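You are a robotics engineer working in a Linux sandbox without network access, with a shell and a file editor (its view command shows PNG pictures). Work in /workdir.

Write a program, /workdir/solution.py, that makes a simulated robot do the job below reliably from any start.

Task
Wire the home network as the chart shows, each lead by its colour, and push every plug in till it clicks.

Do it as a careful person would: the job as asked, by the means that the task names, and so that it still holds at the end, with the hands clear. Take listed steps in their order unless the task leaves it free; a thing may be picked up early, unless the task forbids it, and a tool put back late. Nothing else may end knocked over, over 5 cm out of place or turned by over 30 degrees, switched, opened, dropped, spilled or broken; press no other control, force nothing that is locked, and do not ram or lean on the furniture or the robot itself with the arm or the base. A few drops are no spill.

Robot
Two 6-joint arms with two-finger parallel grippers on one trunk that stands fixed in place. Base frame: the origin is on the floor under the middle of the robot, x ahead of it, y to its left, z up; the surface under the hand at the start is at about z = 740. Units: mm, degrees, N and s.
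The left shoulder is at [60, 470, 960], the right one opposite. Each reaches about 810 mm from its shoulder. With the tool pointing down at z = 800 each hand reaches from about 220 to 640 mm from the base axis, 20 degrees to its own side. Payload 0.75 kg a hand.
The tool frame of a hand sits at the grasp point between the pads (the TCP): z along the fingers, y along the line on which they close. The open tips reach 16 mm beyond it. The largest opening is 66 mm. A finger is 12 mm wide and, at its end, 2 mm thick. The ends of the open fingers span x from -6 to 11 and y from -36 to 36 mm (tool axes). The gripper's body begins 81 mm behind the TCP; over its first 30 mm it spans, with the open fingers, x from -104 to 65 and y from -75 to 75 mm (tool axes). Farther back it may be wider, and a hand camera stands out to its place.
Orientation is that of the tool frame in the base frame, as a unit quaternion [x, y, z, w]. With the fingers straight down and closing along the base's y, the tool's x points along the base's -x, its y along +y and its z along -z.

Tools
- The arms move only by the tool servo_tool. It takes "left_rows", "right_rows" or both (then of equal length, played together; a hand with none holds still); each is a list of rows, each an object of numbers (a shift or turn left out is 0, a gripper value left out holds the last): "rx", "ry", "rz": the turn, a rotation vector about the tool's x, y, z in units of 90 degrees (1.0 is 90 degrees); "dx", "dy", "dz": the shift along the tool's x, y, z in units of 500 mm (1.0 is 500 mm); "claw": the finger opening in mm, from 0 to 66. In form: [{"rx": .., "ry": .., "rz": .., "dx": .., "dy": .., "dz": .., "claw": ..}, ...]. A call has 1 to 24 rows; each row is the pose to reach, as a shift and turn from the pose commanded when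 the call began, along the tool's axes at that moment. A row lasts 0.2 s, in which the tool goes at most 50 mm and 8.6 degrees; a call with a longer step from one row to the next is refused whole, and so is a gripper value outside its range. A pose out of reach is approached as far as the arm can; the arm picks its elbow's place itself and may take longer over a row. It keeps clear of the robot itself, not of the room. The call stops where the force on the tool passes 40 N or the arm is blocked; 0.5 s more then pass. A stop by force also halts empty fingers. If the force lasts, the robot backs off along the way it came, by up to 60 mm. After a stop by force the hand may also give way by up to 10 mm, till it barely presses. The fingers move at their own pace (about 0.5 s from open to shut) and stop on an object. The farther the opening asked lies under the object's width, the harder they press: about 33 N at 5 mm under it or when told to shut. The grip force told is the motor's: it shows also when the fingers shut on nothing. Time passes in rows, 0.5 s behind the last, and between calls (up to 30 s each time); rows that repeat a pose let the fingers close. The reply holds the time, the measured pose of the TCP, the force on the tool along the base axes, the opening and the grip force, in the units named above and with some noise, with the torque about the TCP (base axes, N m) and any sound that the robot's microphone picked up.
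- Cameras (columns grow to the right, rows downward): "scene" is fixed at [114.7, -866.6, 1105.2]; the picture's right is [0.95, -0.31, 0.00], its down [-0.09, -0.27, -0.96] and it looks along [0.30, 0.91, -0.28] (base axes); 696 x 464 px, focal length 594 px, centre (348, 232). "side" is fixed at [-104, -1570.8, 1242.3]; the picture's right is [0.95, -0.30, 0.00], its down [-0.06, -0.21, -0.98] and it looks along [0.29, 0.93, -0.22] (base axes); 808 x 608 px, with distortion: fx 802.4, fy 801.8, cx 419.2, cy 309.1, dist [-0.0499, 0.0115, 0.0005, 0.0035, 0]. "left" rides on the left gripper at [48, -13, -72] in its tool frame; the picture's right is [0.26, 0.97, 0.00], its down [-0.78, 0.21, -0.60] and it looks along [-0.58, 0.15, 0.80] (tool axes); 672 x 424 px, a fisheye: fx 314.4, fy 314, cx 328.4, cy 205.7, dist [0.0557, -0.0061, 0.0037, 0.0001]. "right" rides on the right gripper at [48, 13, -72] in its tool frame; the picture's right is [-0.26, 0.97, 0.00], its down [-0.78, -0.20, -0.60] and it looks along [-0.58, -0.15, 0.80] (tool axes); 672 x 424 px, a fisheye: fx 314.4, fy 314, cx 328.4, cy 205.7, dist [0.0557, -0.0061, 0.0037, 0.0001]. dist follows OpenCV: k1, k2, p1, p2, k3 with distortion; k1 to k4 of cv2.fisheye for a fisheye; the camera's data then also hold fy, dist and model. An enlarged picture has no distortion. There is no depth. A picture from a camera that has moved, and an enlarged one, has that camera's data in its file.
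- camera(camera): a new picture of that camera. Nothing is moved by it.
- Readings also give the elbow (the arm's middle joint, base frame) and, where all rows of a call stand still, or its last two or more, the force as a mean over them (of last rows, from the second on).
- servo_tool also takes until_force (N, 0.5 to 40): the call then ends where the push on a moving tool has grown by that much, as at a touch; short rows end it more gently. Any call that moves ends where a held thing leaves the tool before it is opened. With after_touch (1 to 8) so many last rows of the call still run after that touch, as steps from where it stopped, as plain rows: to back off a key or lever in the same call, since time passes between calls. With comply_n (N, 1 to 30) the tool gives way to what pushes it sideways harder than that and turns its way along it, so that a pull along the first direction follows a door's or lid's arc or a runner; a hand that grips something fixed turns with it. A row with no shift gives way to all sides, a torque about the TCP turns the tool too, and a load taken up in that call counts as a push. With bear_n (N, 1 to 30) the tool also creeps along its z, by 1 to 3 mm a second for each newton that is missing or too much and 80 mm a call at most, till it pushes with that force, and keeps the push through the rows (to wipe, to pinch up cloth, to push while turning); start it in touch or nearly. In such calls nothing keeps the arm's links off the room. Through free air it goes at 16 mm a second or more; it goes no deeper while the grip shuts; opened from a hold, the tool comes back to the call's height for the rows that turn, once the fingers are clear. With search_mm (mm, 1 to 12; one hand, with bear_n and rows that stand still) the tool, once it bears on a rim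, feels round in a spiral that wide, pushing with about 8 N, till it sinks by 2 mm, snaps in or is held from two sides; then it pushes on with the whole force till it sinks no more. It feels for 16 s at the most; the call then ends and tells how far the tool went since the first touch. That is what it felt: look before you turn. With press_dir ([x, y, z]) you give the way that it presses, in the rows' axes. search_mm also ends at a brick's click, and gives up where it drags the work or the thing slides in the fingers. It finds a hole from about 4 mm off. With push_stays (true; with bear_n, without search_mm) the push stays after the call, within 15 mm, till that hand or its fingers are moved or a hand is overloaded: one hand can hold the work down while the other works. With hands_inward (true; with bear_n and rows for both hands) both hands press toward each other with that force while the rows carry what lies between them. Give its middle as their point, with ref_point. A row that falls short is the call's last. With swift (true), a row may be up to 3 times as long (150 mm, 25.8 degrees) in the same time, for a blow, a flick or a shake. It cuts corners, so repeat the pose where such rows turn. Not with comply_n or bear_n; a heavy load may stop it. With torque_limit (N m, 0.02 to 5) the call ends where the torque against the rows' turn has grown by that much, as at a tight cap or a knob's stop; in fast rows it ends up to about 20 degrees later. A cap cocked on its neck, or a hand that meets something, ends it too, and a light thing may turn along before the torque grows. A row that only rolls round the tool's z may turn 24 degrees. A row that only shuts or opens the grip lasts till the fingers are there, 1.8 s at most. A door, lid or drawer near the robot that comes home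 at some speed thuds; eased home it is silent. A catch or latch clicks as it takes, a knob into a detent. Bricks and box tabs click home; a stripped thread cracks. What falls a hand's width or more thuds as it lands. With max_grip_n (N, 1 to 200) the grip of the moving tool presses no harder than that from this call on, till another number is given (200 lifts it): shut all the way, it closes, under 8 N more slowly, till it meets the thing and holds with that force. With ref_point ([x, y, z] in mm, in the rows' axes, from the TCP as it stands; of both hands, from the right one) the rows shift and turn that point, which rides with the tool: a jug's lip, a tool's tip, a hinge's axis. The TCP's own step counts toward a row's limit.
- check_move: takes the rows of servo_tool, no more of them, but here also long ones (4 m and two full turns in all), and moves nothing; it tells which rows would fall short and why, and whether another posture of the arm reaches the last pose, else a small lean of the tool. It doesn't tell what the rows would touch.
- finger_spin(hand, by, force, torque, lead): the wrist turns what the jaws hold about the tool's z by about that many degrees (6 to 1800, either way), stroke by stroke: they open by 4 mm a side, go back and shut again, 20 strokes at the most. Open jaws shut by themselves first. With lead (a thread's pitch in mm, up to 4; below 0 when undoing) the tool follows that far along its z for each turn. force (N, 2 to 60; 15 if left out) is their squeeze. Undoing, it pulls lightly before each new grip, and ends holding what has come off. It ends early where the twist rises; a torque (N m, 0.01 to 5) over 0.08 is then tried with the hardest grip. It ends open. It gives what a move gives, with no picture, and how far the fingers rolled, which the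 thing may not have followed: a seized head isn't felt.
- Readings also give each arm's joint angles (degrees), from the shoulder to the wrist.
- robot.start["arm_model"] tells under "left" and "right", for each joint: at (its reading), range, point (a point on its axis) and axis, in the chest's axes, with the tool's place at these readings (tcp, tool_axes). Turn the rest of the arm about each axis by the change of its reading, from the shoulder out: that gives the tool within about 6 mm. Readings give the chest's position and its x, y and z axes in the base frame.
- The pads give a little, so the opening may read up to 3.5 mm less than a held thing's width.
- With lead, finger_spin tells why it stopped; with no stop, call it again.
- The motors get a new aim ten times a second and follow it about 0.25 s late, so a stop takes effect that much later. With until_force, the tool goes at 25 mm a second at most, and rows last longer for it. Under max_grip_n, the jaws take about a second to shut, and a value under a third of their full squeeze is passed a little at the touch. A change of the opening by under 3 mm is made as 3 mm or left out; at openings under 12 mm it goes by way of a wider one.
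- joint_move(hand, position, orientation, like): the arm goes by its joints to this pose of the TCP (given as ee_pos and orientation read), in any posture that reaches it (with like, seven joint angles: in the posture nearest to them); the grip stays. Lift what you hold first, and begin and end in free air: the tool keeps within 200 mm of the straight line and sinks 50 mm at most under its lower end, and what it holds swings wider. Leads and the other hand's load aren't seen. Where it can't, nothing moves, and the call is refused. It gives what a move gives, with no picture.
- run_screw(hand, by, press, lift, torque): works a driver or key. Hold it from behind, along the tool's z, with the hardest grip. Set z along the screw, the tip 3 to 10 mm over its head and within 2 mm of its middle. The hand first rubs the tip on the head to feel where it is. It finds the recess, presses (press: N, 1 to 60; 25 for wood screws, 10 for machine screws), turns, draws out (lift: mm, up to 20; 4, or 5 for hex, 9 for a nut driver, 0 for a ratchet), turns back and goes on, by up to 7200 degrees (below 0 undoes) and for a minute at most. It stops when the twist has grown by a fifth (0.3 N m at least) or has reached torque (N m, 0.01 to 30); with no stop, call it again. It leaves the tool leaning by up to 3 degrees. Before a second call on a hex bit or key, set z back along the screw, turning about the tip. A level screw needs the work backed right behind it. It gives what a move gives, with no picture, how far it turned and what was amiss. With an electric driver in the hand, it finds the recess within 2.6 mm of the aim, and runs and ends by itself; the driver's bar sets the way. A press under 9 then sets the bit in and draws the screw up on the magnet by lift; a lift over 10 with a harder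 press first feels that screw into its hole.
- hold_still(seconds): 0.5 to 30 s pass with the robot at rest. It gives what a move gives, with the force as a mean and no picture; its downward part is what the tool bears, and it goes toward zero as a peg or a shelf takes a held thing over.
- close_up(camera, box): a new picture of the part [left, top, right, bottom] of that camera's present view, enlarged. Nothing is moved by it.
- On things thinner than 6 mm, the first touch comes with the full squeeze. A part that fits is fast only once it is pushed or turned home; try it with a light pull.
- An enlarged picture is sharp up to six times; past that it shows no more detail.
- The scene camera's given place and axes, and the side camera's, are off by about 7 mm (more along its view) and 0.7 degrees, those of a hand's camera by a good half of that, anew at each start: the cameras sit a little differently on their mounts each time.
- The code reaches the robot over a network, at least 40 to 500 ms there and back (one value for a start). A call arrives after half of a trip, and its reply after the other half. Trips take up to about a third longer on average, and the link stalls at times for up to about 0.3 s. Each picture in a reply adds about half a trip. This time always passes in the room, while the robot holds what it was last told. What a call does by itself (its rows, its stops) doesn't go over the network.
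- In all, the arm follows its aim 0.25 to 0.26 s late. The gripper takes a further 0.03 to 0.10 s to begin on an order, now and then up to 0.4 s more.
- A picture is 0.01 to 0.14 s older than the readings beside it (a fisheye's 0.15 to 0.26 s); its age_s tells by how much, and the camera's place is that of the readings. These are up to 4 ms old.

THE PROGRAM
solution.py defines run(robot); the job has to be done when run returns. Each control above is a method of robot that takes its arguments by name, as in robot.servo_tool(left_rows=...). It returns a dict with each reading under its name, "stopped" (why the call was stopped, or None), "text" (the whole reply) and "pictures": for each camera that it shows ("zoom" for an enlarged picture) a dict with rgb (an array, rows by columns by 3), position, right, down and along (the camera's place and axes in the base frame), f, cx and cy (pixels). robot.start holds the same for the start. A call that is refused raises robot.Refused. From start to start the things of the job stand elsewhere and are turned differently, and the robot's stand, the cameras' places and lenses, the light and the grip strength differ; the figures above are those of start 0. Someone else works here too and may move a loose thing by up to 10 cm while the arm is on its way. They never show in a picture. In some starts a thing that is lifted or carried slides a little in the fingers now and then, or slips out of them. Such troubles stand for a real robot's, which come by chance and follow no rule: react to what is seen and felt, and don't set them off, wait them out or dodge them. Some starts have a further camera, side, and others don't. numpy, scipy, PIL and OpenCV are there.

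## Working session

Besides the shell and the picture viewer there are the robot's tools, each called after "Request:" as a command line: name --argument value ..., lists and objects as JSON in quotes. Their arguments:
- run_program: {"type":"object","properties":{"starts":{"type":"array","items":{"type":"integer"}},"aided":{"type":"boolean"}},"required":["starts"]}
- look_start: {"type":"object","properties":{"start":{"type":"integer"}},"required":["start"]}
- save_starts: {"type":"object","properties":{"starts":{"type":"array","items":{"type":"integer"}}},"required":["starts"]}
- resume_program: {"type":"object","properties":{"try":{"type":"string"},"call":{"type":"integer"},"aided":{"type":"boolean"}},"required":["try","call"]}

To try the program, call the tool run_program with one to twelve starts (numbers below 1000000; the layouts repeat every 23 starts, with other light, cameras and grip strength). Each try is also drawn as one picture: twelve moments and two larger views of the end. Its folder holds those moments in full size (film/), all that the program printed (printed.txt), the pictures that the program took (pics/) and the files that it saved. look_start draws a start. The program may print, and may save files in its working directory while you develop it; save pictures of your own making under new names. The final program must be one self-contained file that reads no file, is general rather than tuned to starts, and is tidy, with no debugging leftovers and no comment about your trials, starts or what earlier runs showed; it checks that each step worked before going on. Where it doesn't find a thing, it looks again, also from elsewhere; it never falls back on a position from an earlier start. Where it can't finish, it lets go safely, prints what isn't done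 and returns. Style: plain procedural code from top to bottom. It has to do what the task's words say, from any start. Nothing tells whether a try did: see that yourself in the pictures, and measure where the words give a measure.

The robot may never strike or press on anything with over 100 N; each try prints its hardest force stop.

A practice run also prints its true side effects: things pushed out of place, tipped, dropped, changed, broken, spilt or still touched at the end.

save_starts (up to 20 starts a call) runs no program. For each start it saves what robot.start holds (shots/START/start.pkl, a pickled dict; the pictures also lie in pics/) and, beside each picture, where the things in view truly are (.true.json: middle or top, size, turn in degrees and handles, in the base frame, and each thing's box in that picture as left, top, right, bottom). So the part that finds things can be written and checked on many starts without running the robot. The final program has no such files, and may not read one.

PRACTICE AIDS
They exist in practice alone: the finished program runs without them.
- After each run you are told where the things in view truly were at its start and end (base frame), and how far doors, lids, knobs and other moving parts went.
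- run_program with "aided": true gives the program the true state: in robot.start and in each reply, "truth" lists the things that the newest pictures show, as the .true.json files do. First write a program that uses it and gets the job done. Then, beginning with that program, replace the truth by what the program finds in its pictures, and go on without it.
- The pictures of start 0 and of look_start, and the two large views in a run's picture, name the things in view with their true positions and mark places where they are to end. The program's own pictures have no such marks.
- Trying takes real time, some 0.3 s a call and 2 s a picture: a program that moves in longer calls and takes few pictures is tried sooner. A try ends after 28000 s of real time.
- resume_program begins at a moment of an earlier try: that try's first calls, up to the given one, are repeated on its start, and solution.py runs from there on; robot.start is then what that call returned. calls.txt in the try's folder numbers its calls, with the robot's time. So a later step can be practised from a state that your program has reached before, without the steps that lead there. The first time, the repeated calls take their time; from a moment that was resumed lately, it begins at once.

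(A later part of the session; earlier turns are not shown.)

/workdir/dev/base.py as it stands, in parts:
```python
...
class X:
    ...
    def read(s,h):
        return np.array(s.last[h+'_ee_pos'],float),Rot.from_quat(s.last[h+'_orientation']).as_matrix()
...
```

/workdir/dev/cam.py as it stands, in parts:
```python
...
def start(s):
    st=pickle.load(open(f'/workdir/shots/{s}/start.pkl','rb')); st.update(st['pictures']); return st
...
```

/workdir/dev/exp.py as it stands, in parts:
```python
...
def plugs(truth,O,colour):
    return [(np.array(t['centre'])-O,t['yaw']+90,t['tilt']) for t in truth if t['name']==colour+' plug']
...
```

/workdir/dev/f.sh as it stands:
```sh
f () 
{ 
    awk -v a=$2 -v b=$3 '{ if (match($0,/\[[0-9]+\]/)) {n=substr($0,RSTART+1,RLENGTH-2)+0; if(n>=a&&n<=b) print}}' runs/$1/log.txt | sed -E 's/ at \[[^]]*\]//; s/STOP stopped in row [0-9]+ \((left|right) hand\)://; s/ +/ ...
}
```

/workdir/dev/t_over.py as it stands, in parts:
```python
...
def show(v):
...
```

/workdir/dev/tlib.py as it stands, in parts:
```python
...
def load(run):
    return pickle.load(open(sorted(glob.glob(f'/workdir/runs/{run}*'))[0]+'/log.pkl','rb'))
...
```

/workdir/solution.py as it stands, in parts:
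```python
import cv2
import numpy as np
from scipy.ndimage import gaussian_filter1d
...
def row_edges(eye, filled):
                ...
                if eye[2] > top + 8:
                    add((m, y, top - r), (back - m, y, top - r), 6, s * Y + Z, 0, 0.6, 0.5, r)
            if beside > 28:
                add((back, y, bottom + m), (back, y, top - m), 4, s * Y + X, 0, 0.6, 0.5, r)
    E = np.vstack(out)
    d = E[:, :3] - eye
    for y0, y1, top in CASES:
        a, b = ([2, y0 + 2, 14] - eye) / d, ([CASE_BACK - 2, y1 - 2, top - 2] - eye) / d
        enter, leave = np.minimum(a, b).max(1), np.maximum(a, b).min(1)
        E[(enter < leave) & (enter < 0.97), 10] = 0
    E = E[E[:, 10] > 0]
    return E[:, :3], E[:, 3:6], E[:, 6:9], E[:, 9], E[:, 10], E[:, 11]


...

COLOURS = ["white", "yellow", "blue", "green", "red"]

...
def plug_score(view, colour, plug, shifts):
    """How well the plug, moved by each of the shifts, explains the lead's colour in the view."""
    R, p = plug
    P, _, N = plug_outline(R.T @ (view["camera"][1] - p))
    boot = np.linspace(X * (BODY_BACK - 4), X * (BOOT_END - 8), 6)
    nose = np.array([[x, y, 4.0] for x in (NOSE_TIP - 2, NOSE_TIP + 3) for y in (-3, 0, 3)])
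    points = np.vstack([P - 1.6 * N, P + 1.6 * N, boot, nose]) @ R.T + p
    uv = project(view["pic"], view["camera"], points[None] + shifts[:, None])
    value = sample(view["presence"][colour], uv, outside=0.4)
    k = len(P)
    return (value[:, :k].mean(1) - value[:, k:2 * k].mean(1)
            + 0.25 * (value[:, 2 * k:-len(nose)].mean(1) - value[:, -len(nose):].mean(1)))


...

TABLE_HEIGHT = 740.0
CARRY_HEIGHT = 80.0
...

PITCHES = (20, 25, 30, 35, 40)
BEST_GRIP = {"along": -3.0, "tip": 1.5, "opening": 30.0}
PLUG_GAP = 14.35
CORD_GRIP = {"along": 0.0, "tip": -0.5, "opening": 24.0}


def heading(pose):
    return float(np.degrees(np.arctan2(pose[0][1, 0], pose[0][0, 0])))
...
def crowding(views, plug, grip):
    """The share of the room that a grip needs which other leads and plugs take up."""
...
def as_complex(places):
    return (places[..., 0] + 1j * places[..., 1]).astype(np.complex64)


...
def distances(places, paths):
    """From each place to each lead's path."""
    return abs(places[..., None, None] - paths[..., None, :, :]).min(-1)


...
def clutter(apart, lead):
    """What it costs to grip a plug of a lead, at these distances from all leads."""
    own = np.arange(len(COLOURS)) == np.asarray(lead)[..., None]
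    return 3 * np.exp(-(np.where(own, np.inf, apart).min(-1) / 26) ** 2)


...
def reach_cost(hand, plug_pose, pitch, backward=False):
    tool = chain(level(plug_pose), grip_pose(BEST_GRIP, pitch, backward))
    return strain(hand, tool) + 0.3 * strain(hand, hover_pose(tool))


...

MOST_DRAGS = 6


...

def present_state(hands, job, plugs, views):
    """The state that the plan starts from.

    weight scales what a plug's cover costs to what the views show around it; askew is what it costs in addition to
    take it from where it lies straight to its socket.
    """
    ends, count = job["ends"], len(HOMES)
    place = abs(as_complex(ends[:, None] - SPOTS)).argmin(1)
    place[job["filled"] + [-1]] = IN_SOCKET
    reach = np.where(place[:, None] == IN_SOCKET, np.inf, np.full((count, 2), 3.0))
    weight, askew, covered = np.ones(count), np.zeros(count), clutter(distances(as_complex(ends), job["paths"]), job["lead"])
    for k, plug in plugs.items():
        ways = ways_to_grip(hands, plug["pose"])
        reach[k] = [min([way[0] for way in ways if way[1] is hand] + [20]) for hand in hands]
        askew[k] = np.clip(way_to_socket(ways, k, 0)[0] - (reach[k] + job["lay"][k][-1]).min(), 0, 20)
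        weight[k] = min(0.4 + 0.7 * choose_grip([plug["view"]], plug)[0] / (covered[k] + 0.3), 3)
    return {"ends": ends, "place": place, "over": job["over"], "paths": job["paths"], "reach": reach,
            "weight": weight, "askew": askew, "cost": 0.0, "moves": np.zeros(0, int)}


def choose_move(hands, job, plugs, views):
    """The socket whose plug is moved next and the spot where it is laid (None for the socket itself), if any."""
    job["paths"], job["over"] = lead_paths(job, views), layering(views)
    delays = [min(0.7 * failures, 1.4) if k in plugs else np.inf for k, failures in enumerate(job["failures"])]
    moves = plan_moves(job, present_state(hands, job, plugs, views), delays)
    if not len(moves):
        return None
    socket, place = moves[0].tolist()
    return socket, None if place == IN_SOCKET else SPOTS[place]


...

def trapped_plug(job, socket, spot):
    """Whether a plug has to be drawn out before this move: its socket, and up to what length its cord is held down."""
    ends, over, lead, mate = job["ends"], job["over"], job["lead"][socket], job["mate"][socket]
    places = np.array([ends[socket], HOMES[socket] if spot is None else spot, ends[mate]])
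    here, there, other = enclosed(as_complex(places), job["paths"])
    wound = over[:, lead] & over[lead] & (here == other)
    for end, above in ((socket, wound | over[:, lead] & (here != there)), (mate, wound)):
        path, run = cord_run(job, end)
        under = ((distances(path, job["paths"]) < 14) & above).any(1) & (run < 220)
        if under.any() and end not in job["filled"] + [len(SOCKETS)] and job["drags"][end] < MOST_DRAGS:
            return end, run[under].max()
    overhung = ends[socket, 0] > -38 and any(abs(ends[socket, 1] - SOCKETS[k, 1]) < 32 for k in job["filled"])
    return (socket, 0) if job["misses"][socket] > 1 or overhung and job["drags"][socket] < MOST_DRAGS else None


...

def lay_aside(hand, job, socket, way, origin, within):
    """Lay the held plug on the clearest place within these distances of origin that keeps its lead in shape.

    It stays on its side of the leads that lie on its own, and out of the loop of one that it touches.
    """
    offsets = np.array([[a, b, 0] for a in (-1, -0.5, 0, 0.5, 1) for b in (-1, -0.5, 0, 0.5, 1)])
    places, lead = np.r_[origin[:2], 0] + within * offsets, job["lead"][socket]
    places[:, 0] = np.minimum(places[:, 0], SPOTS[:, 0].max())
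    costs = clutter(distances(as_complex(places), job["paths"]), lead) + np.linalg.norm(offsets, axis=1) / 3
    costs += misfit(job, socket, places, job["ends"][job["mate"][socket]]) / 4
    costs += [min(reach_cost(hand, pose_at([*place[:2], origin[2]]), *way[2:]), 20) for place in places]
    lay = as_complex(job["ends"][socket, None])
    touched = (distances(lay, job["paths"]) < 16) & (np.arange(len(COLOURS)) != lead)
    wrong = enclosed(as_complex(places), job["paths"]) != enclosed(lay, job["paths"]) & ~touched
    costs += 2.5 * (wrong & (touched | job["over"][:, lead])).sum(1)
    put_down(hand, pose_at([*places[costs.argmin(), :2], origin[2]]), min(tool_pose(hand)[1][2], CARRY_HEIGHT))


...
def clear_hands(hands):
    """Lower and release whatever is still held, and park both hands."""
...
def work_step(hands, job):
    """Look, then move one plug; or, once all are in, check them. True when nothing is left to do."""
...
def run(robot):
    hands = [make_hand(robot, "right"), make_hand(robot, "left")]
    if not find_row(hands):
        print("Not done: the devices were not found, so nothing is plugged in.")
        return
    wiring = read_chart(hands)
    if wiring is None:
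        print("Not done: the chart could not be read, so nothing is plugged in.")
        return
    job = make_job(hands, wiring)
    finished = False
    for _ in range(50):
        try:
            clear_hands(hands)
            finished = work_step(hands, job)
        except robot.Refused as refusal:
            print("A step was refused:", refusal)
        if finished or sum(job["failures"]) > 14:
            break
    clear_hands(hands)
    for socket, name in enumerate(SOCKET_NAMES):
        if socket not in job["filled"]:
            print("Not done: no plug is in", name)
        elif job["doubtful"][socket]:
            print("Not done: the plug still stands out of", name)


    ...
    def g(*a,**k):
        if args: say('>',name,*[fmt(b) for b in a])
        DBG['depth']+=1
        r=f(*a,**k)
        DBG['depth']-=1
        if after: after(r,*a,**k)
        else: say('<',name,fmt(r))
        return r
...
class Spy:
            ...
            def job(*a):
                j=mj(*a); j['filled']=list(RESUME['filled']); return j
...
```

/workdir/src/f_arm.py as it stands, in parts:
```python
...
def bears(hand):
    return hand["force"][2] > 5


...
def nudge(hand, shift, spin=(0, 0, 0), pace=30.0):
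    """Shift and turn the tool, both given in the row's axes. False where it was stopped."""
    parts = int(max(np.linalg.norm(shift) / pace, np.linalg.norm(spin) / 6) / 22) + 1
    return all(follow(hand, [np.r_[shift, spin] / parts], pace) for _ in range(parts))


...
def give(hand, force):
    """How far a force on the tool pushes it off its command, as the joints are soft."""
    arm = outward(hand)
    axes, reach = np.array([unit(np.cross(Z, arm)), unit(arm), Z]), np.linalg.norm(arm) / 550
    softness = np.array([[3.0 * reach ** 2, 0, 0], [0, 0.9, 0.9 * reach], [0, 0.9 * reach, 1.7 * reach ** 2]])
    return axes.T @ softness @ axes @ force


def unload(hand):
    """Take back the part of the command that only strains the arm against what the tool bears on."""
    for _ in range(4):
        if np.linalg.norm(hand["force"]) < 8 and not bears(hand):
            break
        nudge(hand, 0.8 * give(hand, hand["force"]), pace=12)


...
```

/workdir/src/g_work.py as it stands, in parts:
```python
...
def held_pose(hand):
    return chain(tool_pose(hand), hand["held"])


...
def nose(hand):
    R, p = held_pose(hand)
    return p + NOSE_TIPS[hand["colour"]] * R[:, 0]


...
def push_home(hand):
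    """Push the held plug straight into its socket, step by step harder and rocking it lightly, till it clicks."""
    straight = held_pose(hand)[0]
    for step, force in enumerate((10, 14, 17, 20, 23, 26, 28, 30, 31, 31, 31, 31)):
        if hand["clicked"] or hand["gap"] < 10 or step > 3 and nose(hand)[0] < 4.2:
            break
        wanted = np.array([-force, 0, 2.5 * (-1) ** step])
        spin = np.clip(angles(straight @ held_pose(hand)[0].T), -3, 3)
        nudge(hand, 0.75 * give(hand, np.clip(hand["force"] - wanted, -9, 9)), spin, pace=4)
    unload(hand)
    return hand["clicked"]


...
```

```bash
cd /workdir && source dev/f.sh; f 027_start15 212 227 170; echo ------; f 027_start15 880 895 170; echo -----; f 027_start18 262 277 170; echo ----; f 027_start22 684 699 170; echo ----; f 027_start30 438 452 170;  echo ----; f 027_start21 728 746 170
```

```text
 [212] . l d [0. 0. 0.] F [-1.5 0.7 0.3] gap 29.8 
 [213] . l d [ 16.9 2.8 -35.3] F [-1.4 1.2 0.4] gap 29.8 
 [214] . l d [-1.9 0.3 -1.8] F [-0.3 0.1 0.8] gap 29.8 
 [215] . l d [-2.3 0.7 -1.3] F [-0.6 -0.1 0.8] gap 29.8 
 [217] . l d [ -0.8 -0.4 -19.6] F [0.2 1. 0.7] gap 29.8 
 [218] . l d [-0. 0. -2.4] F [-2.7 1.6 3.6] gap 29.8 
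 [218] > unload left
 [218] < unload None
 [219] . l d [0. 0. 0.] F [-2.2 2.5 1.1] gap 13.9 
 [219] < close_on True
 [220] . l d [ 0.5 -0.7 36. ] nose [-85.9 39.3 26.5] [1. 0.6 5.9] F [ 1.2 -2.7 -2.3] gap 13.9 
 [220] < pick_up True
 [221] held True <[-110.2 36.9 26.5] [1.2 0.8 5.4]> TRUE [-110. 36. 27.] h6.0 t89
 [221] < carries_cord False
 [221] > insert left 1 
 [222] . l d [ 0. -0.1 41.1] nose [-88.2 39.9 65.7] [1.4 0.8 5.5] F [ 1. -2.6 -2.3] gap 13.9 
 [223] . l d [ 57.2 137.7 -9.2] nose [-39.3 173.8 69.3] [-0.9 -0. -0. ] F [ 1.5 -2.8 -2.3] gap 13.9 
 [224] . l d [-5.7 6.1 -8.3] nose [-46. 178.7 61.5] [-0.8 -0. -0.3] F [ 2.5 -2.7 -1.9] gap 13.9 
 [226] look pic 61 left True (106, 0.88) [-522.3 -26.4 -739.5] [-0.9 1.9 2.2]
 [226] held True <[-71.1 179.5 61. ] [ -0.9 -17.8 -0.1]> TRUE [-71. 179. 61.] h-1.0 t112
 [226] < fit_to_insert False
 [226] < insert False
 [226] > put_down left <[-67. 165. 7.5] [0. 0. 0.]> 74.18
 [227] . l d [ 7.8 -14.7 -2.5] nose [-43.3 164.7 69.8] [-0.5 -0.8 -0.4] F [-2.8 1.7 1.1] gap 13.9 
------
 [880] look pic 233 right True (60, 0.92) [-520.5 -30.9 -735. ] [-2.4 -2.7 1.9]
 [880] < hover_over green@[ -88.1 -114.1 6.7] h-13
 [880] grip [1.64,[-6.0, 1.5, 22.0]]
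 [881] . r d [0. 0. 0.] F [-1. -1.3 0.6] gap 22.1 
 [882] . r d [ 20. -6.3 -32.9] F [-1.1 -3.2 -0.1] gap 22.1 
 [883] . r d [4.5 1.7 2.5] F [-1.3 -2.7 1.6] gap 22.1 
 [885] . r d [ 0.5 0.5 -20.9] F [-3.1 -4. 7.9] gap 22.3 
 [885] > unload right
 [886] . r d [2.2 0.6 6.7] F [-1.6 -2.6 2.3] gap 22.3 
 [886] < unload None
 [887] . r d [0. 0. 0.] F [-1.8 -2.1 1.1] gap 13.9 
 [887] < close_on True
 [888] . r d [-24.1 5.8 36.1] nose [ -86.7 -112.1 28.6] [ -0.9 2.2 -12.4] F [ 2.5 3.3 -2.5] gap 13.9 
 [888] < pick_up True
 [889] held True <[-109.4 -106.9 30.7] [ -0.2 0.4 -12.2]> TRUE [-110. -106. 31.] h-12.0 t90
 [889] < carries_cord False
 [889] > insert right 7 [0,1,2,5,6,8,3,4]
 [890] . r d [ 0.1 0.2 28.4] nose [ -86.4 -115.6 57.3] [ -0.7 0.5 -12.2] F [ 0.9 1.2 -1.7] gap 13.9 
 [891] . r d [ 75.3 -166.3 1.7] nose [ -53.1 -282.6 55.6] [ 1. 0.3 -0.2] F [ 1.9 2.7 -2.6] gap 13.9 
 [892] . r d [ 8.1 -2. 5.2] nose [ -49.8 -287.3 56.7] [0.8 0.7 0. ] F [ 0.3 -0.5 -2. ] gap 13.9 
 [894] look pic 237 right True (49, 0.92) [-521.4 -29.6 -738.9] [-3. -1.1 2.8]
 [894] held True <[ -73.1 -287.6 56.7] [ 0.4 0.6 -0.1]> TRUE [ -74. -287. 57.] h0.0 t90
 [894] < fit_to_insert False
 [894] < insert False
 [894] > put_down right <[ -60. -255. 7.5] [0. 0. 0.]> 77.70
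 [895] . r d [12.9 32.7 0.6] nose [ -29.4 -255.6 69. ] [ 0.9 -1. -0.3] F [-3. -2.2 0.4] gap 13.9 
-----
 [262] . l d [ 23.5 -29.9 -36.9] F [-1.1 2.7 0.7] gap 21.9 
 [263] . l d [ 2.1 -4.8 3.9] F [-0.9 1.9 0.6] gap 21.9 
 [264] . l d [-1.6 0.7 -2.1] F [ 0.9 -1.1 1.2] gap 21.9 
 [265] . l d [-2.2 1.3 -1.8] F [ 0.9 -0.2 1.3] gap 21.9 
 [267] . l d [ -0.1 0.1 -19.7] F [-1.4 1.2 5.8] gap 21.9 
 [267] > unload left
 [268] . l d [ 1. -3.3 7.5] F [-2.9 4. 0.8] gap 21.9 
 [268] < unload None
 [269] . l d [0. 0. 0.] F [-1.5 0.9 1.4] gap 13.8 
 [269] < close_on True
 [270] . l d [ 0.6 -1.1 36. ] nose [ -71.7 -101.9 23.7] [ 1.9 3.3 -52.8] F [-0.9 0.5 -2.3] gap 13.8 
 [270] < pick_up True
 [271] held True <[-86.9 -81.1 26.2] [ 2.6 5. -54.4]> TRUE [-87. -80. 25.] h-54.0 t84
 [271] < carries_cord False
 [271] > insert left 2 [0,4,1]
 [272] . l d [-0.1 0.1 37.7] nose [-71.1 -98.2 63. ] [ 2.4 4.8 -54.4] F [ 0.4 0.3 -1.9] gap 13.8 
 [273] . l d [-124.1 109.5 -19.5] nose [-61.9 71.2 60.6] [-1.3 -0.3 -0.2] F [ 1.6 -1.6 -2.5] gap 13.8 
 [274] . l d [16.9 3.5 0.5] nose [-46.8 79.7 64.3] [-1.2 -0.6 0.1] F [-1.8 1.1 -0.4] gap 13.8 
 [276] look pic 73 left True (116, 0.92) [-478. -95.4 -738.6] [ 2.4 -2.5 -7. ]
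 [276] held True <[-71.3 78.8 64.6] [-0.6 0.5 -0.1]> TRUE [-71. 78. 65.] h0.0 t89
 [276] < fit_to_insert False
 [276] < insert False
 [276] > put_down left <[-82. 75. 7.5] [0. 0. 0.]> 80.00
 [277] . l d [-10.3 -4.3 -31.2] nose [-53.9 67.7 41.5] [-1.2 -0.5 0.1] F [ 0.7 -1.3 1.2] gap 13.8 
----
 [685] look pic 183 right True (60, 0.77) [-524.6 -42.9 -743.9] [-0.3 1.5 0.8]
 [685] < hover_over green@[ -81.1 -105.7 7.2] h-6
 [685] grip [2.06,[-9.0, 1.5, 22.0]]
 [686] . r d [0. 0. 0.] F [-1.4 -1.6 0. ] gap 22.1 
 [687] . r d [ 18. -4.4 -31.8] F [-2.2 -2.8 0.3] gap 22.1 
 [688] . r d [1.3 2.5 1.9] F [-1.8 -3.6 0.9] gap 22.1 
 [690] . r d [ -1.5 0.8 -20.1] F [-3.9 -3.8 7.8] gap 22.3 
 [690] > unload right
 [691] . r d [0.7 1.8 6.9] F [-1.6 -3.4 0.9] gap 22.3 
 [691] < unload None
 [692] . r d [0. 0. 0.] F [-2.2 -3.5 5.8] gap 13.9 
 [692] < close_on True
 [693] . r d [-24.6 3.2 36.2] nose [ -84.5 -104. 27.6] [-0.9 2.7 -6.2] F [ 2.9 2.9 -2.9] gap 13.9 
 [693] < pick_up True
 [694] held True <[-106.8 -101.2 28.7] [-0.8 1.9 -5.6]> TRUE [-107. -101. 29.] h-5.0 t90
 [694] < carries_cord False
 [694] > insert right 7 [0,5,1,8,6,3,4]
 [695] . r d [ 0.2 0.3 28.8] nose [ -84.7 -107.2 54.2] [-1.3 2.3 -5.8] F [ 0.5 0.9 -2.2] gap 13.9 
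 [696] . r d [ 60.5 -175.7 -3.2] nose [ -44.9 -279.1 66.1] [ 1.1 -0. 0. ] F [ 3.1 2.7 -0.7] gap 13.9 
 [698] look pic 187 right True (38, 0.84) [-525.9 -42.7 -740.1] [0.1 1.2 0.1]
 [698] held True <[ -68.2 -278.8 65.3] [ 1.1 -0.3 0.2]> TRUE [ -68. -279. 65.] h0.0 t92
 [698] < fit_to_insert False
 [698] < insert False
 [698] > put_down right <[ -67. -270. 7.5] [0. 0. 0.]> 80.00
 [699] . r d [ 1.4 9.3 -7.9] nose [ -43.1 -271.1 65.7] [ 0.7 -0.5 0.2] F [-2.2 -2. 0.1] gap 13.9 
----
 [438] . r d [ 26.3 -17.9 -32.9] F [-0.3 -1.6 1.4] gap 29.9 
 [439] . r d [3.8 0.9 3.5] F [-2. -0.9 2.2] gap 29.9 
 [440] . r d [-1. -1. -1.1] F [-0.4 0.8 1.8] gap 29.9 
 [441] . r d [-2. -2.1 -1.8] F [0.2 1.1 1.6] gap 29.9 
 [443] . r d [ -0.6 -1. -19.4] F [0.3 0.4 1.5] gap 29.9 
 [443] > unload right
 [443] < unload None
 [444] . r d [0. 0. 0.] F [-1.7 -2. 4.1] gap 13.9 
 [444] < close_on True
 [445] . r d [ 0.5 0.3 36. ] nose [ -73.1 -284.3 34.4] [ -0.6 1.4 -30.2] F [ 1.7 1.6 -2.6] gap 13.9 
 [445] < pick_up True
 [446] held True <[ -93.5 -272.4 34.2] [ -0.7 1.2 -30.5]> TRUE [ -94. -272. 35.] h-31.0 t89
 [446] < carries_cord False
 [446] > insert right 6 [0,1,5,8]
 [447] . r d [ 0.2 0.3 31. ] nose [ -74.4 -289.6 61.9] [ -1.4 1.4 -30.6] F [ 1. 0.3 -4. ] gap 13.9 
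 [448] . r d [-27.6 99.3 2.3] nose [ -46.3 -182.7 73.9] [ 0.4 -1.1 -0.5] F [-2.1 -2.2 0.2] gap 13.9 
 [449] . r d [ 1.5 2.7 -12.5] nose [ -44.5 -177.9 62.1] [ 0.6 -1.1 -0.2] F [-1.9 -2.4 0.9] gap 13.9 
 [451] look pic 121 right True (129, 0.83) [-469.2 -40.8 -740. ] [-1.8 -0.3 -1.3]
 [451] held True <[ -68.2 -177.4 61.4] [ 0.7 -1.7 -0.1]> TRUE [ -68. -178. 62.] h0.0 t91
 [451] < fit_to_insert False
 [451] < insert False
 [451] > put_down right <[ -67. -195. 7.5] [0. 0. 0.]> 76.45
 [452] . r d [ 1.8 -17.4 0.2] nose [ -43.9 -191.8 53.4] [-0.3 0.5 0.3] F [ 1.1 2.5 -2.2] gap 13.9 
----
 [728] . l d [ 29. 1.5 -35.7] nose [-11.6 22.3 46.9] [-0.9 -0.6 -0.5] F [-3.2 3.3 0.6] gap 13.9 
 [729] . l d [ -1.3 2.3 -13.6] nose [-12.9 24. 34. ] [-0.8 -0.6 -0.2] F [-2.7 3.5 0.5] gap 13.9 
 [731] look pic 199 left True (55, 0.87) [-524. -31.8 -740.6] [-0.3 0.3 0.6]
 [731] held True <[-37.1 23.6 34.2] [-1.1 -1.9 -0.2]> TRUE [-36. 23. 34.] h-1.0 t95
 [731] < fit_to_insert True
 [732] . l d [ 0.6 1.2 -1.2] nose [-12.2 24.4 33. ] [-0.1 -0.2 -0. ] F [-4.2 3.4 0.1] gap 13.9 
 [732] > enter left 3 0
 [733] . l d [5.5 1.1 0.4] nose [-7.6 26.3 32.7] [-0.1 -0.1 -0. ] F [-4. 3.2 1.3] gap 13.9 
 [734] . l d [ 4.1 -0.2 0.5] nose [-3.2 25.8 33.1] [-0.1 -0.1 -0. ] F [-3.8 3.5 0.1] gap 13.9 
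 [735] . l d [ 8.2 0. -0.1] nose [ 1. 25. 32.1] [0.1 0.3 0.1] F [-7.1 6.8 2.2] gap 13.9 
 [736] . l d [ 4. 0. -0.] nose [ 1.8 25. 31.9] [0.5 0.9 0.4] F [-13. 11.3 5.5] gap 13.9 
 [736] < enter False
 [736] > unload left
 [737] . l d [-7. 4.2 -4.8] nose [ 1.6 25. 31.6] [-0.3 -0.2 -0.3] F [-0.6 -2.1 8.3] gap 13.9 
 [738] . l d [ 1.8 -9.3 14.2] nose [ 0.9 25.7 32.2] [0.7 1. 0.2] F [-3.8 4.1 -7.2] gap 13.9 
 [739] . l d [ -5.8 7.2 -16.5] nose [ 1.4 24.9 31.5] [-0.6 -0.5 -0.1] F [ 2.1 -3.2 8.4] gap 13.9 
 [740] . l d [ 5.6 -8.6 16.4] nose [ 0.3 25.9 32. ] [0.9 1.1 0.5] F [-5.3 6.6 -6.6] gap 13.9 
 [740] < unload None
 [741] . l d [-22.3 0.2 -0. ] nose [-20.7 23.7 26.6] [0.8 1. 0.1] F [ 5.1 -5.3 -1.7] gap 13.9 
 [742] . l d [7.2 1.7 6.2] nose [-12.3 21.7 49.1] [-0.8 -1. 0. ] F [-3.3 4.1 0.3] gap 13.9 
 [743] . l d [ -0.4 3.1 -15.7] nose [-12.8 24.7 33.2] [-0.8 -1. 0. ] F [-3.9 3.3 -0.1] gap 13.9 
 [745] look pic 201 left True (52, 0.87) [-523.7 -31.9 -740.6] [-0.2 0.2 0.5]
 [745] held True <[-36.4 24.6 32.6] [-0.7 -3. 0.4]> TRUE [-36. 24. 32.] h0.0 t95
 [745] < fit_to_insert False
 [745] < insert False
 [745] > put_down left <[-82. 25. 7.5] [0. 0. 0.]> 48.23
 [746] . l d [-44.6 0.6 3.8] nose [-57.5 28.3 19.7] [ 0.9 0.8 -0.2] F [ 3.2 -3.7 -1.9] gap 13.9 
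```

```bash
cd /workdir && cp -r src /tmp/src_027 && python3 - <<'EOF'
import re
def sub(f,a,b):
    s=open(f).read(); assert s.count(a)==1,(f,a,s.count(a)); open(f,'w').write(s.replace(a,b))
sub('src/g_work.py','''    straight = held_pose(hand)[0]
    for step, force in enumerate((10, 14, 17, 20, 23, 26, 28, 30, 31, 31, 31, 31)):
        if hand["clicked"] or hand["gap"] < 10 or step > 3 and nose(hand)[0] < 4.2:
            break
''','''    straight, mouth = held_pose(hand)[0], nose(hand)
    for step, force in enumerate((10, 14, 17, 20, 23, 26, 28, 30, 31, 31, 31, 31)):
        on_rim = np.linalg.norm((nose(hand) - mouth)[1:]) > 4.5 or step > 5 and nose(hand)[0] < 3.6
        if hand["clicked"] or hand["gap"] < 10 or on_rim:
            break
''')
sub('src/f_arm.py','''    for _ in range(4):
        if np.linalg.norm(hand["force"]) < 8 and not bears(hand):
            break
        nudge(hand, 0.8 * give(hand, hand["force"]), pace=12)
''','''    for share in (0.8, 0.6, 0.45, 0.45):
        if np.linalg.norm(hand["force"]) < 8 and not bears(hand):
            break
        nudge(hand, share * give(hand, hand["force"]), pace=12)
''')
EOF
cat > build.sh <<'EOF'
#!/bin/sh
cd /workdir
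python3 - "$1" <<'PY'
import glob,sys
s='\n\n\n'.join(open(f).read().strip('\n') for f in sorted(glob.glob('src/[a-z]_*.py')))+'\n'
if sys.argv[1]!='final': s+=open('dev/debug.py').read()
open('solution.py','w').write(s)
PY
python3 -m py_compile solution.py
EOF
./build.sh final
cat > dev/lint.py <<'EOF'
import ast,builtins,sys,collections
src=open('/workdir/solution.py').read(); T=ast.parse(src)
defs=collections.OrderedDict()
for n in T.body:
    if isinstance(n,ast.FunctionDef): defs.setdefault(n.name,[]).append(n.lineno)
    elif isinstance(n,ast.Assign):
        for t in ast.walk(n.targets[0]):
            if isinstance(t,ast.Name): defs.setdefault(t.id,[]).append(n.lineno)
    elif isinstance(n,(ast.Import,ast.ImportFrom)):
        for a in n.names: defs.setdefault(a.asname or a.name,[]).append(n.lineno)
loads=collections.Counter(n.id for n in ast.walk(T) if isinstance(n,ast.Name) and isinstance(n.ctx,ast.Load))
print('unused',[k for k in defs if not loads[k]]); print('twice',[k for k,v in defs.items() if len(v)>1])
for f in [n for n in T.body if isinstance(n,ast.FunctionDef)]:
    st={n.id for n in ast.walk(f) if isinstance(n,ast.Name) and isinstance(n.ctx,ast.Store)}|{a.arg for n in ast.walk(f) if isinstance(n,ast.arguments) for a in n.args+([n.kwarg] if n.kwarg else [])}|{n.name for n in ast.walk(f) if isinstance(n,(ast.FunctionDef,ast.ExceptHandler)) and n is not f}
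    ld={n.id for n in ast.walk(f) if isinstance(n,ast.Name) and isinstance(n.ctx,ast.Load)}
    if st-ld-{'_'}: print(f.name,'unused local',st-ld-{'_'})
    if ld-st-set(defs)-set(dir(builtins)): print(f.name,'UNDEFINED',ld-st-set(defs)-set(dir(builtins)))
    if st&set(defs): print(f.name,'shadows',st&set(defs))
print('long',[(i+1,len(l)) for i,l in enumerate(src.split('\n')) if len(l)>120], 'lines',src.count('\n'))
EOF
python3 dev/lint.py; tail -3 runs/027_start15/calls.txt | cut -c1-200; ls runs/027_start15
```

```text
unused []
twice []
row_edges shadows {'enter'}
plug_score shadows {'nose'}
present_state unused local {'views'}
trapped_plug shadows {'run'}
drag_back shadows {'run'}
long [(569, 121), (603, 123), (681, 124), (683, 121), (933, 126), (937, 123), (946, 131), (1382, 125), (1510, 125), (1585, 126), (1599, 125), (1655, 122)] lines 1777
993 1547.9 s camera
994 1548.0 s close_up
995 1550.8 s servo_tool
calls.txt
film
film.png
log.pkl
log.txt
pics
printed.txt
solution.py
```

```bash
cd /workdir && for n in 569 603 681 683 933 937 946 1382 1510 1585 1599 1655; do sed -n "${n}p" solution.py; done; grep -n "run\b" src/i_run.py
```

```text
    """Given where two leads show in a picture: where the first goes out of sight under the other and comes out again."""
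    hand["read"] = (Rotation.from_quat(reply[name + "_orientation"]).as_matrix(), np.array(reply[name + "_ee_pos"], float))
        count = int(max(1, np.ceil(np.linalg.norm((end - last)[:3]) / pace), np.ceil(np.linalg.norm((end - last)[3:]) / 6)))
            rows.append(dict(zip(("dx", "dy", "dz", "rx", "ry", "rz"), np.r_[x[:3] @ R / 500, x[3:] @ R / 90].tolist())))
    for along, dislike in ((-3, 0), (-0.5, 0.2), (-6, 0.2), (-9, 0.8), (3, 1.4), (7, 1.6), (-14, 2.2), (13, 2.5), (-18, 3.5)):
                options.append((25 * crowding(views, plug, grip) + dislike + 0.5 * (tip > 2) + 0.2 * (opening < 25), grip))
        for roll, tilt, lift in ((0, 0, 4), (-22, 0, 2), (22, 0, 2), (-40, 0, 3), (40, 0, 3), (0, 15, 5), (0, -15, 5), (0, 0, 10)):
        needless = (abs(as_complex(places - end)) < 35) & (states["askew"][:, k] + states["reach"][:, k].min(1) < 1)[:, None]
        if all(np.linalg.norm(f["pose"][1] - plug["pose"][1]) > (16 if f["view"] is plug["view"] else 35) for plug in plugs):
        options += [((cost + reach_cost(hand, pose, *grip) + abs(off) / 30, hand, *grip), pose) for cost, hand, *grip in ways]
    weight, askew, covered = np.ones(count), np.zeros(count), clutter(distances(as_complex(ends), job["paths"]), job["lead"])
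                options += [(dislike + cost + reach_cost(hand, (pose[0], pose[1] + pull), *grip), hand, pose, *grip, pull)
141:def cord_run(job, socket):
154:        path, run = cord_run(job, end)
155:        under = ((distances(path, job["paths"]) < 14) & above).any(1) & (run < 220)
157:            return end, run[under].max()
164:    (path, run), lead, mate, options = cord_run(job, socket), job["lead"][socket], job["mate"][socket], []
166:    for k in np.flatnonzero((run > max(45, buried + 15)) & (run < buried + 130) & on_table):
171:            pull = -70 * turn(Z * (ahead + off))[:, 0] + min(12 + 0.8 * buried, 0.7 * run[k]) * Z
173:            dislike = crowded + abs(off) / 60 + run[k] / 60 + pull[0] / 70
174:            slack = run[-1] - run[k] - np.linalg.norm(pose[1] + pull - np.r_[job["ends"][mate, :2], SOCKET_Z])
274:def run(robot):
```

```bash
cd /workdir && python3 - <<'EOF'
import re
def sub(f,a,b,n=1):
    s=open(f).read(); assert s.count(a)==n,(f,a,s.count(a)); open(f,'w').write(s.replace(a,b))
A,B,C,D,E,F,G,H,I=['src/'+n+'.py' for n in 'a_geom b_finger c_row d_colour e_plug f_arm g_work h_plan i_run'.split()]
sub(A,'import cv2\n','''"""Wire the home network as the chart shows.

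The hand cameras find the row of devices, the chart and the loose plugs. One plug at a time is then moved, in an order
that keeps the leads from hooking each other, and pushed into its socket till it clicks. At the end every socket is
looked at once more. A pose is a pair (axes, place); lengths are in mm, angles in degrees, forces in N.
"""
import cv2
''')
sub(C,'''        enter, leave = np.minimum(a, b).max(1), np.maximum(a, b).min(1)
        E[(enter < leave) & (enter < 0.97), 10] = 0''','''        first, last = np.minimum(a, b).max(1), np.maximum(a, b).min(1)
        E[(first < last) & (first < 0.97), 10] = 0''')
sub(D,'COLOURS = [','# The leads and their plugs, as the hand cameras see them.\nCOLOURS = [')
sub(E,'    nose = np.array([[x, y, 4.0]','    ahead = np.array([[x, y, 4.0]')
sub(E,'boot, nose]) @ R.T','boot, ahead]) @ R.T')
sub(E,'len(nose)','len(ahead)',2)
sub(E,'"""Given where two leads show in a picture: where the first goes out of sight under the other and comes out again."""','"""Given where two leads show in a picture: where the first goes under the other and comes out again."""')
sub(F,'TABLE_HEIGHT = 740.0','# The arms: moving them, and correcting their readings on what their cameras show.\nTABLE_HEIGHT = 740.0')
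sub(F,'''    hand["read"] = (Rotation.from_quat(reply[name + "_orientation"]).as_matrix(), np.array(reply[name + "_ee_pos"], float))
''','''    hand["read"] = Rotation.from_quat(reply[name + "_orientation"]).as_matrix(), np.array(reply[name + "_ee_pos"])
''')
sub(F,'''        count = int(max(1, np.ceil(np.linalg.norm((end - last)[:3]) / pace), np.ceil(np.linalg.norm((end - last)[3:]) / 6)))
        for x in np.linspace(last, end, count + 1)[1:]:
            rows.append(dict(zip(("dx", "dy", "dz", "rx", "ry", "rz"), np.r_[x[:3] @ R / 500, x[3:] @ R / 90].tolist())))
''','''        count = np.ceil(max(1, np.linalg.norm((end - last)[:3]) / pace, np.linalg.norm((end - last)[3:]) / 6))
        for x in np.linspace(last, end, int(count) + 1)[1:]:
            values = np.r_[x[:3] @ R / 500, x[3:] @ R / 90].tolist()
            rows.append(dict(zip(("dx", "dy", "dz", "rx", "ry", "rz"), values)))
''')
sub(G,'PITCHES = (20','# Handling one plug: gripping it, laying it down, plugging it in and checking its seat.\nPITCHES = (20')
sub(G,'''PLUG_GAP = 14.35
CORD_GRIP = {"along": 0.0, "tip": -0.5, "opening": 24.0}
''','''CORD_GRIP = {"along": 0.0, "tip": -0.5, "opening": 24.0}
GRIP_PLACES = {-3.0: 0, -0.5: 0.2, -6.0: 0.2, -9.0: 0.8, 3.0: 1.4, 7.0: 1.6, -14.0: 2.2, 13.0: 2.5, -18.0: 3.5}
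PLUG_GAP = 14.35
''')
sub(G,'''    for along, dislike in ((-3, 0), (-0.5, 0.2), (-6, 0.2), (-9, 0.8), (3, 1.4), (7, 1.6), (-14, 2.2), (13, 2.5), (-18, 3.5)):
        for tip in (1.5, 5.5):
            for opening in (30.0, 22.0):
                grip = {"along": float(along), "tip": tip, "opening": opening}
                options.append((25 * crowding(views, plug, grip) + dislike + 0.5 * (tip > 2) + 0.2 * (opening < 25), grip))
''','''    for along, awkward in GRIP_PLACES.items():
        for tip, shallow in ((1.5, 0), (5.5, 0.5)):
            for opening, narrow in ((30.0, 0), (22.0, 0.2)):
                grip = {"along": along, "tip": tip, "opening": opening}
                options.append((25 * crowding(views, plug, grip) + awkward + shallow + narrow, grip))
''')
sub(G,'''        for roll, tilt, lift in ((0, 0, 4), (-22, 0, 2), (22, 0, 2), (-40, 0, 3), (40, 0, 3), (0, 15, 5), (0, -15, 5), (0, 0, 10)):
''','''        for roll, tilt, lift in ((0, 0, 4), (-22, 0, 2), (22, 0, 2), (-40, 0, 3), (40, 0, 3),
                                 (0, 15, 5), (0, -15, 5), (0, 0, 10)):
''')
sub(H,'''        needless = (abs(as_complex(places - end)) < 35) & (states["askew"][:, k] + states["reach"][:, k].min(1) < 1)[:, None]
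''','''        lies_well = states["askew"][:, k] + states["reach"][:, k].min(1) < 1
        needless = (abs(as_complex(places - end)) < 35) & lies_well[:, None]
''')
sub(I,'MOST_DRAGS = 6\n','# The job as a whole: look, choose the next move, make it, and check.\nMOST_STEPS, MOST_FAILURES, MOST_DRAGS = 70, 22, 6\n')
sub(I,'''        if all(np.linalg.norm(f["pose"][1] - plug["pose"][1]) > (16 if f["view"] is plug["view"] else 35) for plug in plugs):
''','''        if all(np.linalg.norm(f["pose"][1] - g["pose"][1]) > (16 if f["view"] is g["view"] else 35) for g in plugs):
''')
sub(I,'''        options += [((cost + reach_cost(hand, pose, *grip) + abs(off) / 30, hand, *grip), pose) for cost, hand, *grip in ways]
''','''        for cost, hand, *grip in ways:
            options.append(((cost + reach_cost(hand, pose, *grip) + abs(off) / 30, hand, *grip), pose))
''')
sub(I,'''    weight, askew, covered = np.ones(count), np.zeros(count), clutter(distances(as_complex(ends), job["paths"]), job["lead"])
''','''    weight, askew = np.ones(count), np.zeros(count)
    covered = clutter(distances(as_complex(ends), job["paths"]), job["lead"])
''')
sub(I,'def present_state(hands, job, plugs, views):','def present_state(hands, job, plugs):')
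sub(I,'present_state(hands, job, plugs, views), delays','present_state(hands, job, plugs), delays')
s=open(I).read()
a=s.index('def trapped_plug'); b=s.index('def lay_aside')
part=re.sub(r'(?<![_a-z])run\b','length',s[a:b])
s=s[:a]+part+s[b:]
open(I,'w').write(s)
sub(I,'''                options += [(dislike + cost + reach_cost(hand, (pose[0], pose[1] + pull), *grip), hand, pose, *grip, pull)
                            for cost, hand, *grip in ways]
''','''                drawn = pose[0], pose[1] + pull
                options += [(dislike + cost + reach_cost(hand, drawn, *grip), hand, pose, *grip, pull)
                            for cost, hand, *grip in ways]
''')
sub(I,'''    for _ in range(50):
        try:
            clear_hands(hands)
            finished = work_step(hands, job)
        except robot.Refused as refusal:
            print("A step was refused:", refusal)
        if finished or sum(job["failures"]) > 14:
            break
    clear_hands(hands)
''','''    for step in range(MOST_STEPS + 1):
        try:
            clear_hands(hands)
            if finished or step == MOST_STEPS or sum(job["failures"]) > MOST_FAILURES:
                break
            finished = work_step(hands, job)
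        except robot.Refused as refusal:
            print("A step was refused:", refusal)
''')
EOF
./build.sh final; python3 dev/lint.py; sed -n '/^def trapped_plug/,/^def lay_aside/p' solution.py; python3 - <<'EOF'
import pickle
s=pickle.load(open('/workdir/shots/0/start.pkl','rb')); print(type(s['left_ee_pos']),s['left_ee_pos'])
EOF
```

```text
unused ['run']
twice []
long [] lines 1793
def trapped_plug(job, socket, spot):
    """Whether a plug has to be drawn out before this move: its socket, and up to what length its cord is held down."""
    ends, over, lead, mate = job["ends"], job["over"], job["lead"][socket], job["mate"][socket]
    places = np.array([ends[socket], HOMES[socket] if spot is None else spot, ends[mate]])
    here, there, other = enclosed(as_complex(places), job["paths"])
    wound = over[:, lead] & over[lead] & (here == other)
    for end, above in ((socket, wound | over[:, lead] & (here != there)), (mate, wound)):
        path, length = cord_run(job, end)
        under = ((distances(path, job["paths"]) < 14) & above).any(1) & (length < 220)
        if under.any() and end not in job["filled"] + [len(SOCKETS)] and job["drags"][end] < MOST_DRAGS:
            return end, length[under].max()
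    overhung = ends[socket, 0] > -38 and any(abs(ends[socket, 1] - SOCKETS[k, 1]) < 32 for k in job["filled"])
    return (socket, 0) if job["misses"][socket] > 1 or overhung and job["drags"][socket] < MOST_DRAGS else None


def drag_back(hands, job, socket, buried):
    """Draw a plug out by its cord, gripping that beyond the length that lies buried. True where it was drawn."""
    (path, length), lead, mate, options = cord_run(job, socket), job["lead"][socket], job["mate"][socket], []
    on_table = path.real > TABLE_EDGE + 10 + hands[0]["shift"][0]
    for k in np.flatnonzero((length > max(45, buried + 15)) & (length < buried + 130) & on_table):
        ahead = np.angle(path[k - 1] - path[k + 1], deg=True)
        pose = pose_at([path[k].real, path[k].imag, ahead])
        ways = ways_to_grip(hands, pose)
        for off in (0, -35, 35, -60, 60):
            pull = -70 * turn(Z * (ahead + off))[:, 0] + min(12 + 0.8 * buried, 0.7 * length[k]) * Z
            crowded = clutter(distances(path[k] + np.array([0, as_complex(pull)]), job["paths"]), lead) @ [2, 0.5]
            dislike = crowded + abs(off) / 60 + length[k] / 60 + pull[0] / 70
            slack = length[-1] - length[k] - np.linalg.norm(pose[1] + pull - np.r_[job["ends"][mate, :2], SOCKET_Z])
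            if pull[0] < 0 and (slack > 5 or mate not in job["filled"] + [len(SOCKETS)]):
                drawn = pose[0], pose[1] + pull
                options += [(dislike + cost + reach_cost(hand, drawn, *grip), hand, pose, *grip, pull)
                            for cost, hand, *grip in ways]
    cost, hand, *how = min(options, key=lambda option: option[0], default=(np.inf, None))
    job["drags"][socket] += 1 if np.isfinite(cost) else MOST_DRAGS / 2
    job["misses"][socket] = 0
    return np.isfinite(cost) and pull_cord(hand, COLOURS[lead], *how, job["filled"])


def lay_aside(hand, job, socket, way, origin, within):
<class 'list'> [317.2, 155.0, 1039.7]
```

```bash
cd /workdir && ./build.sh
```

```text
(no output)
```

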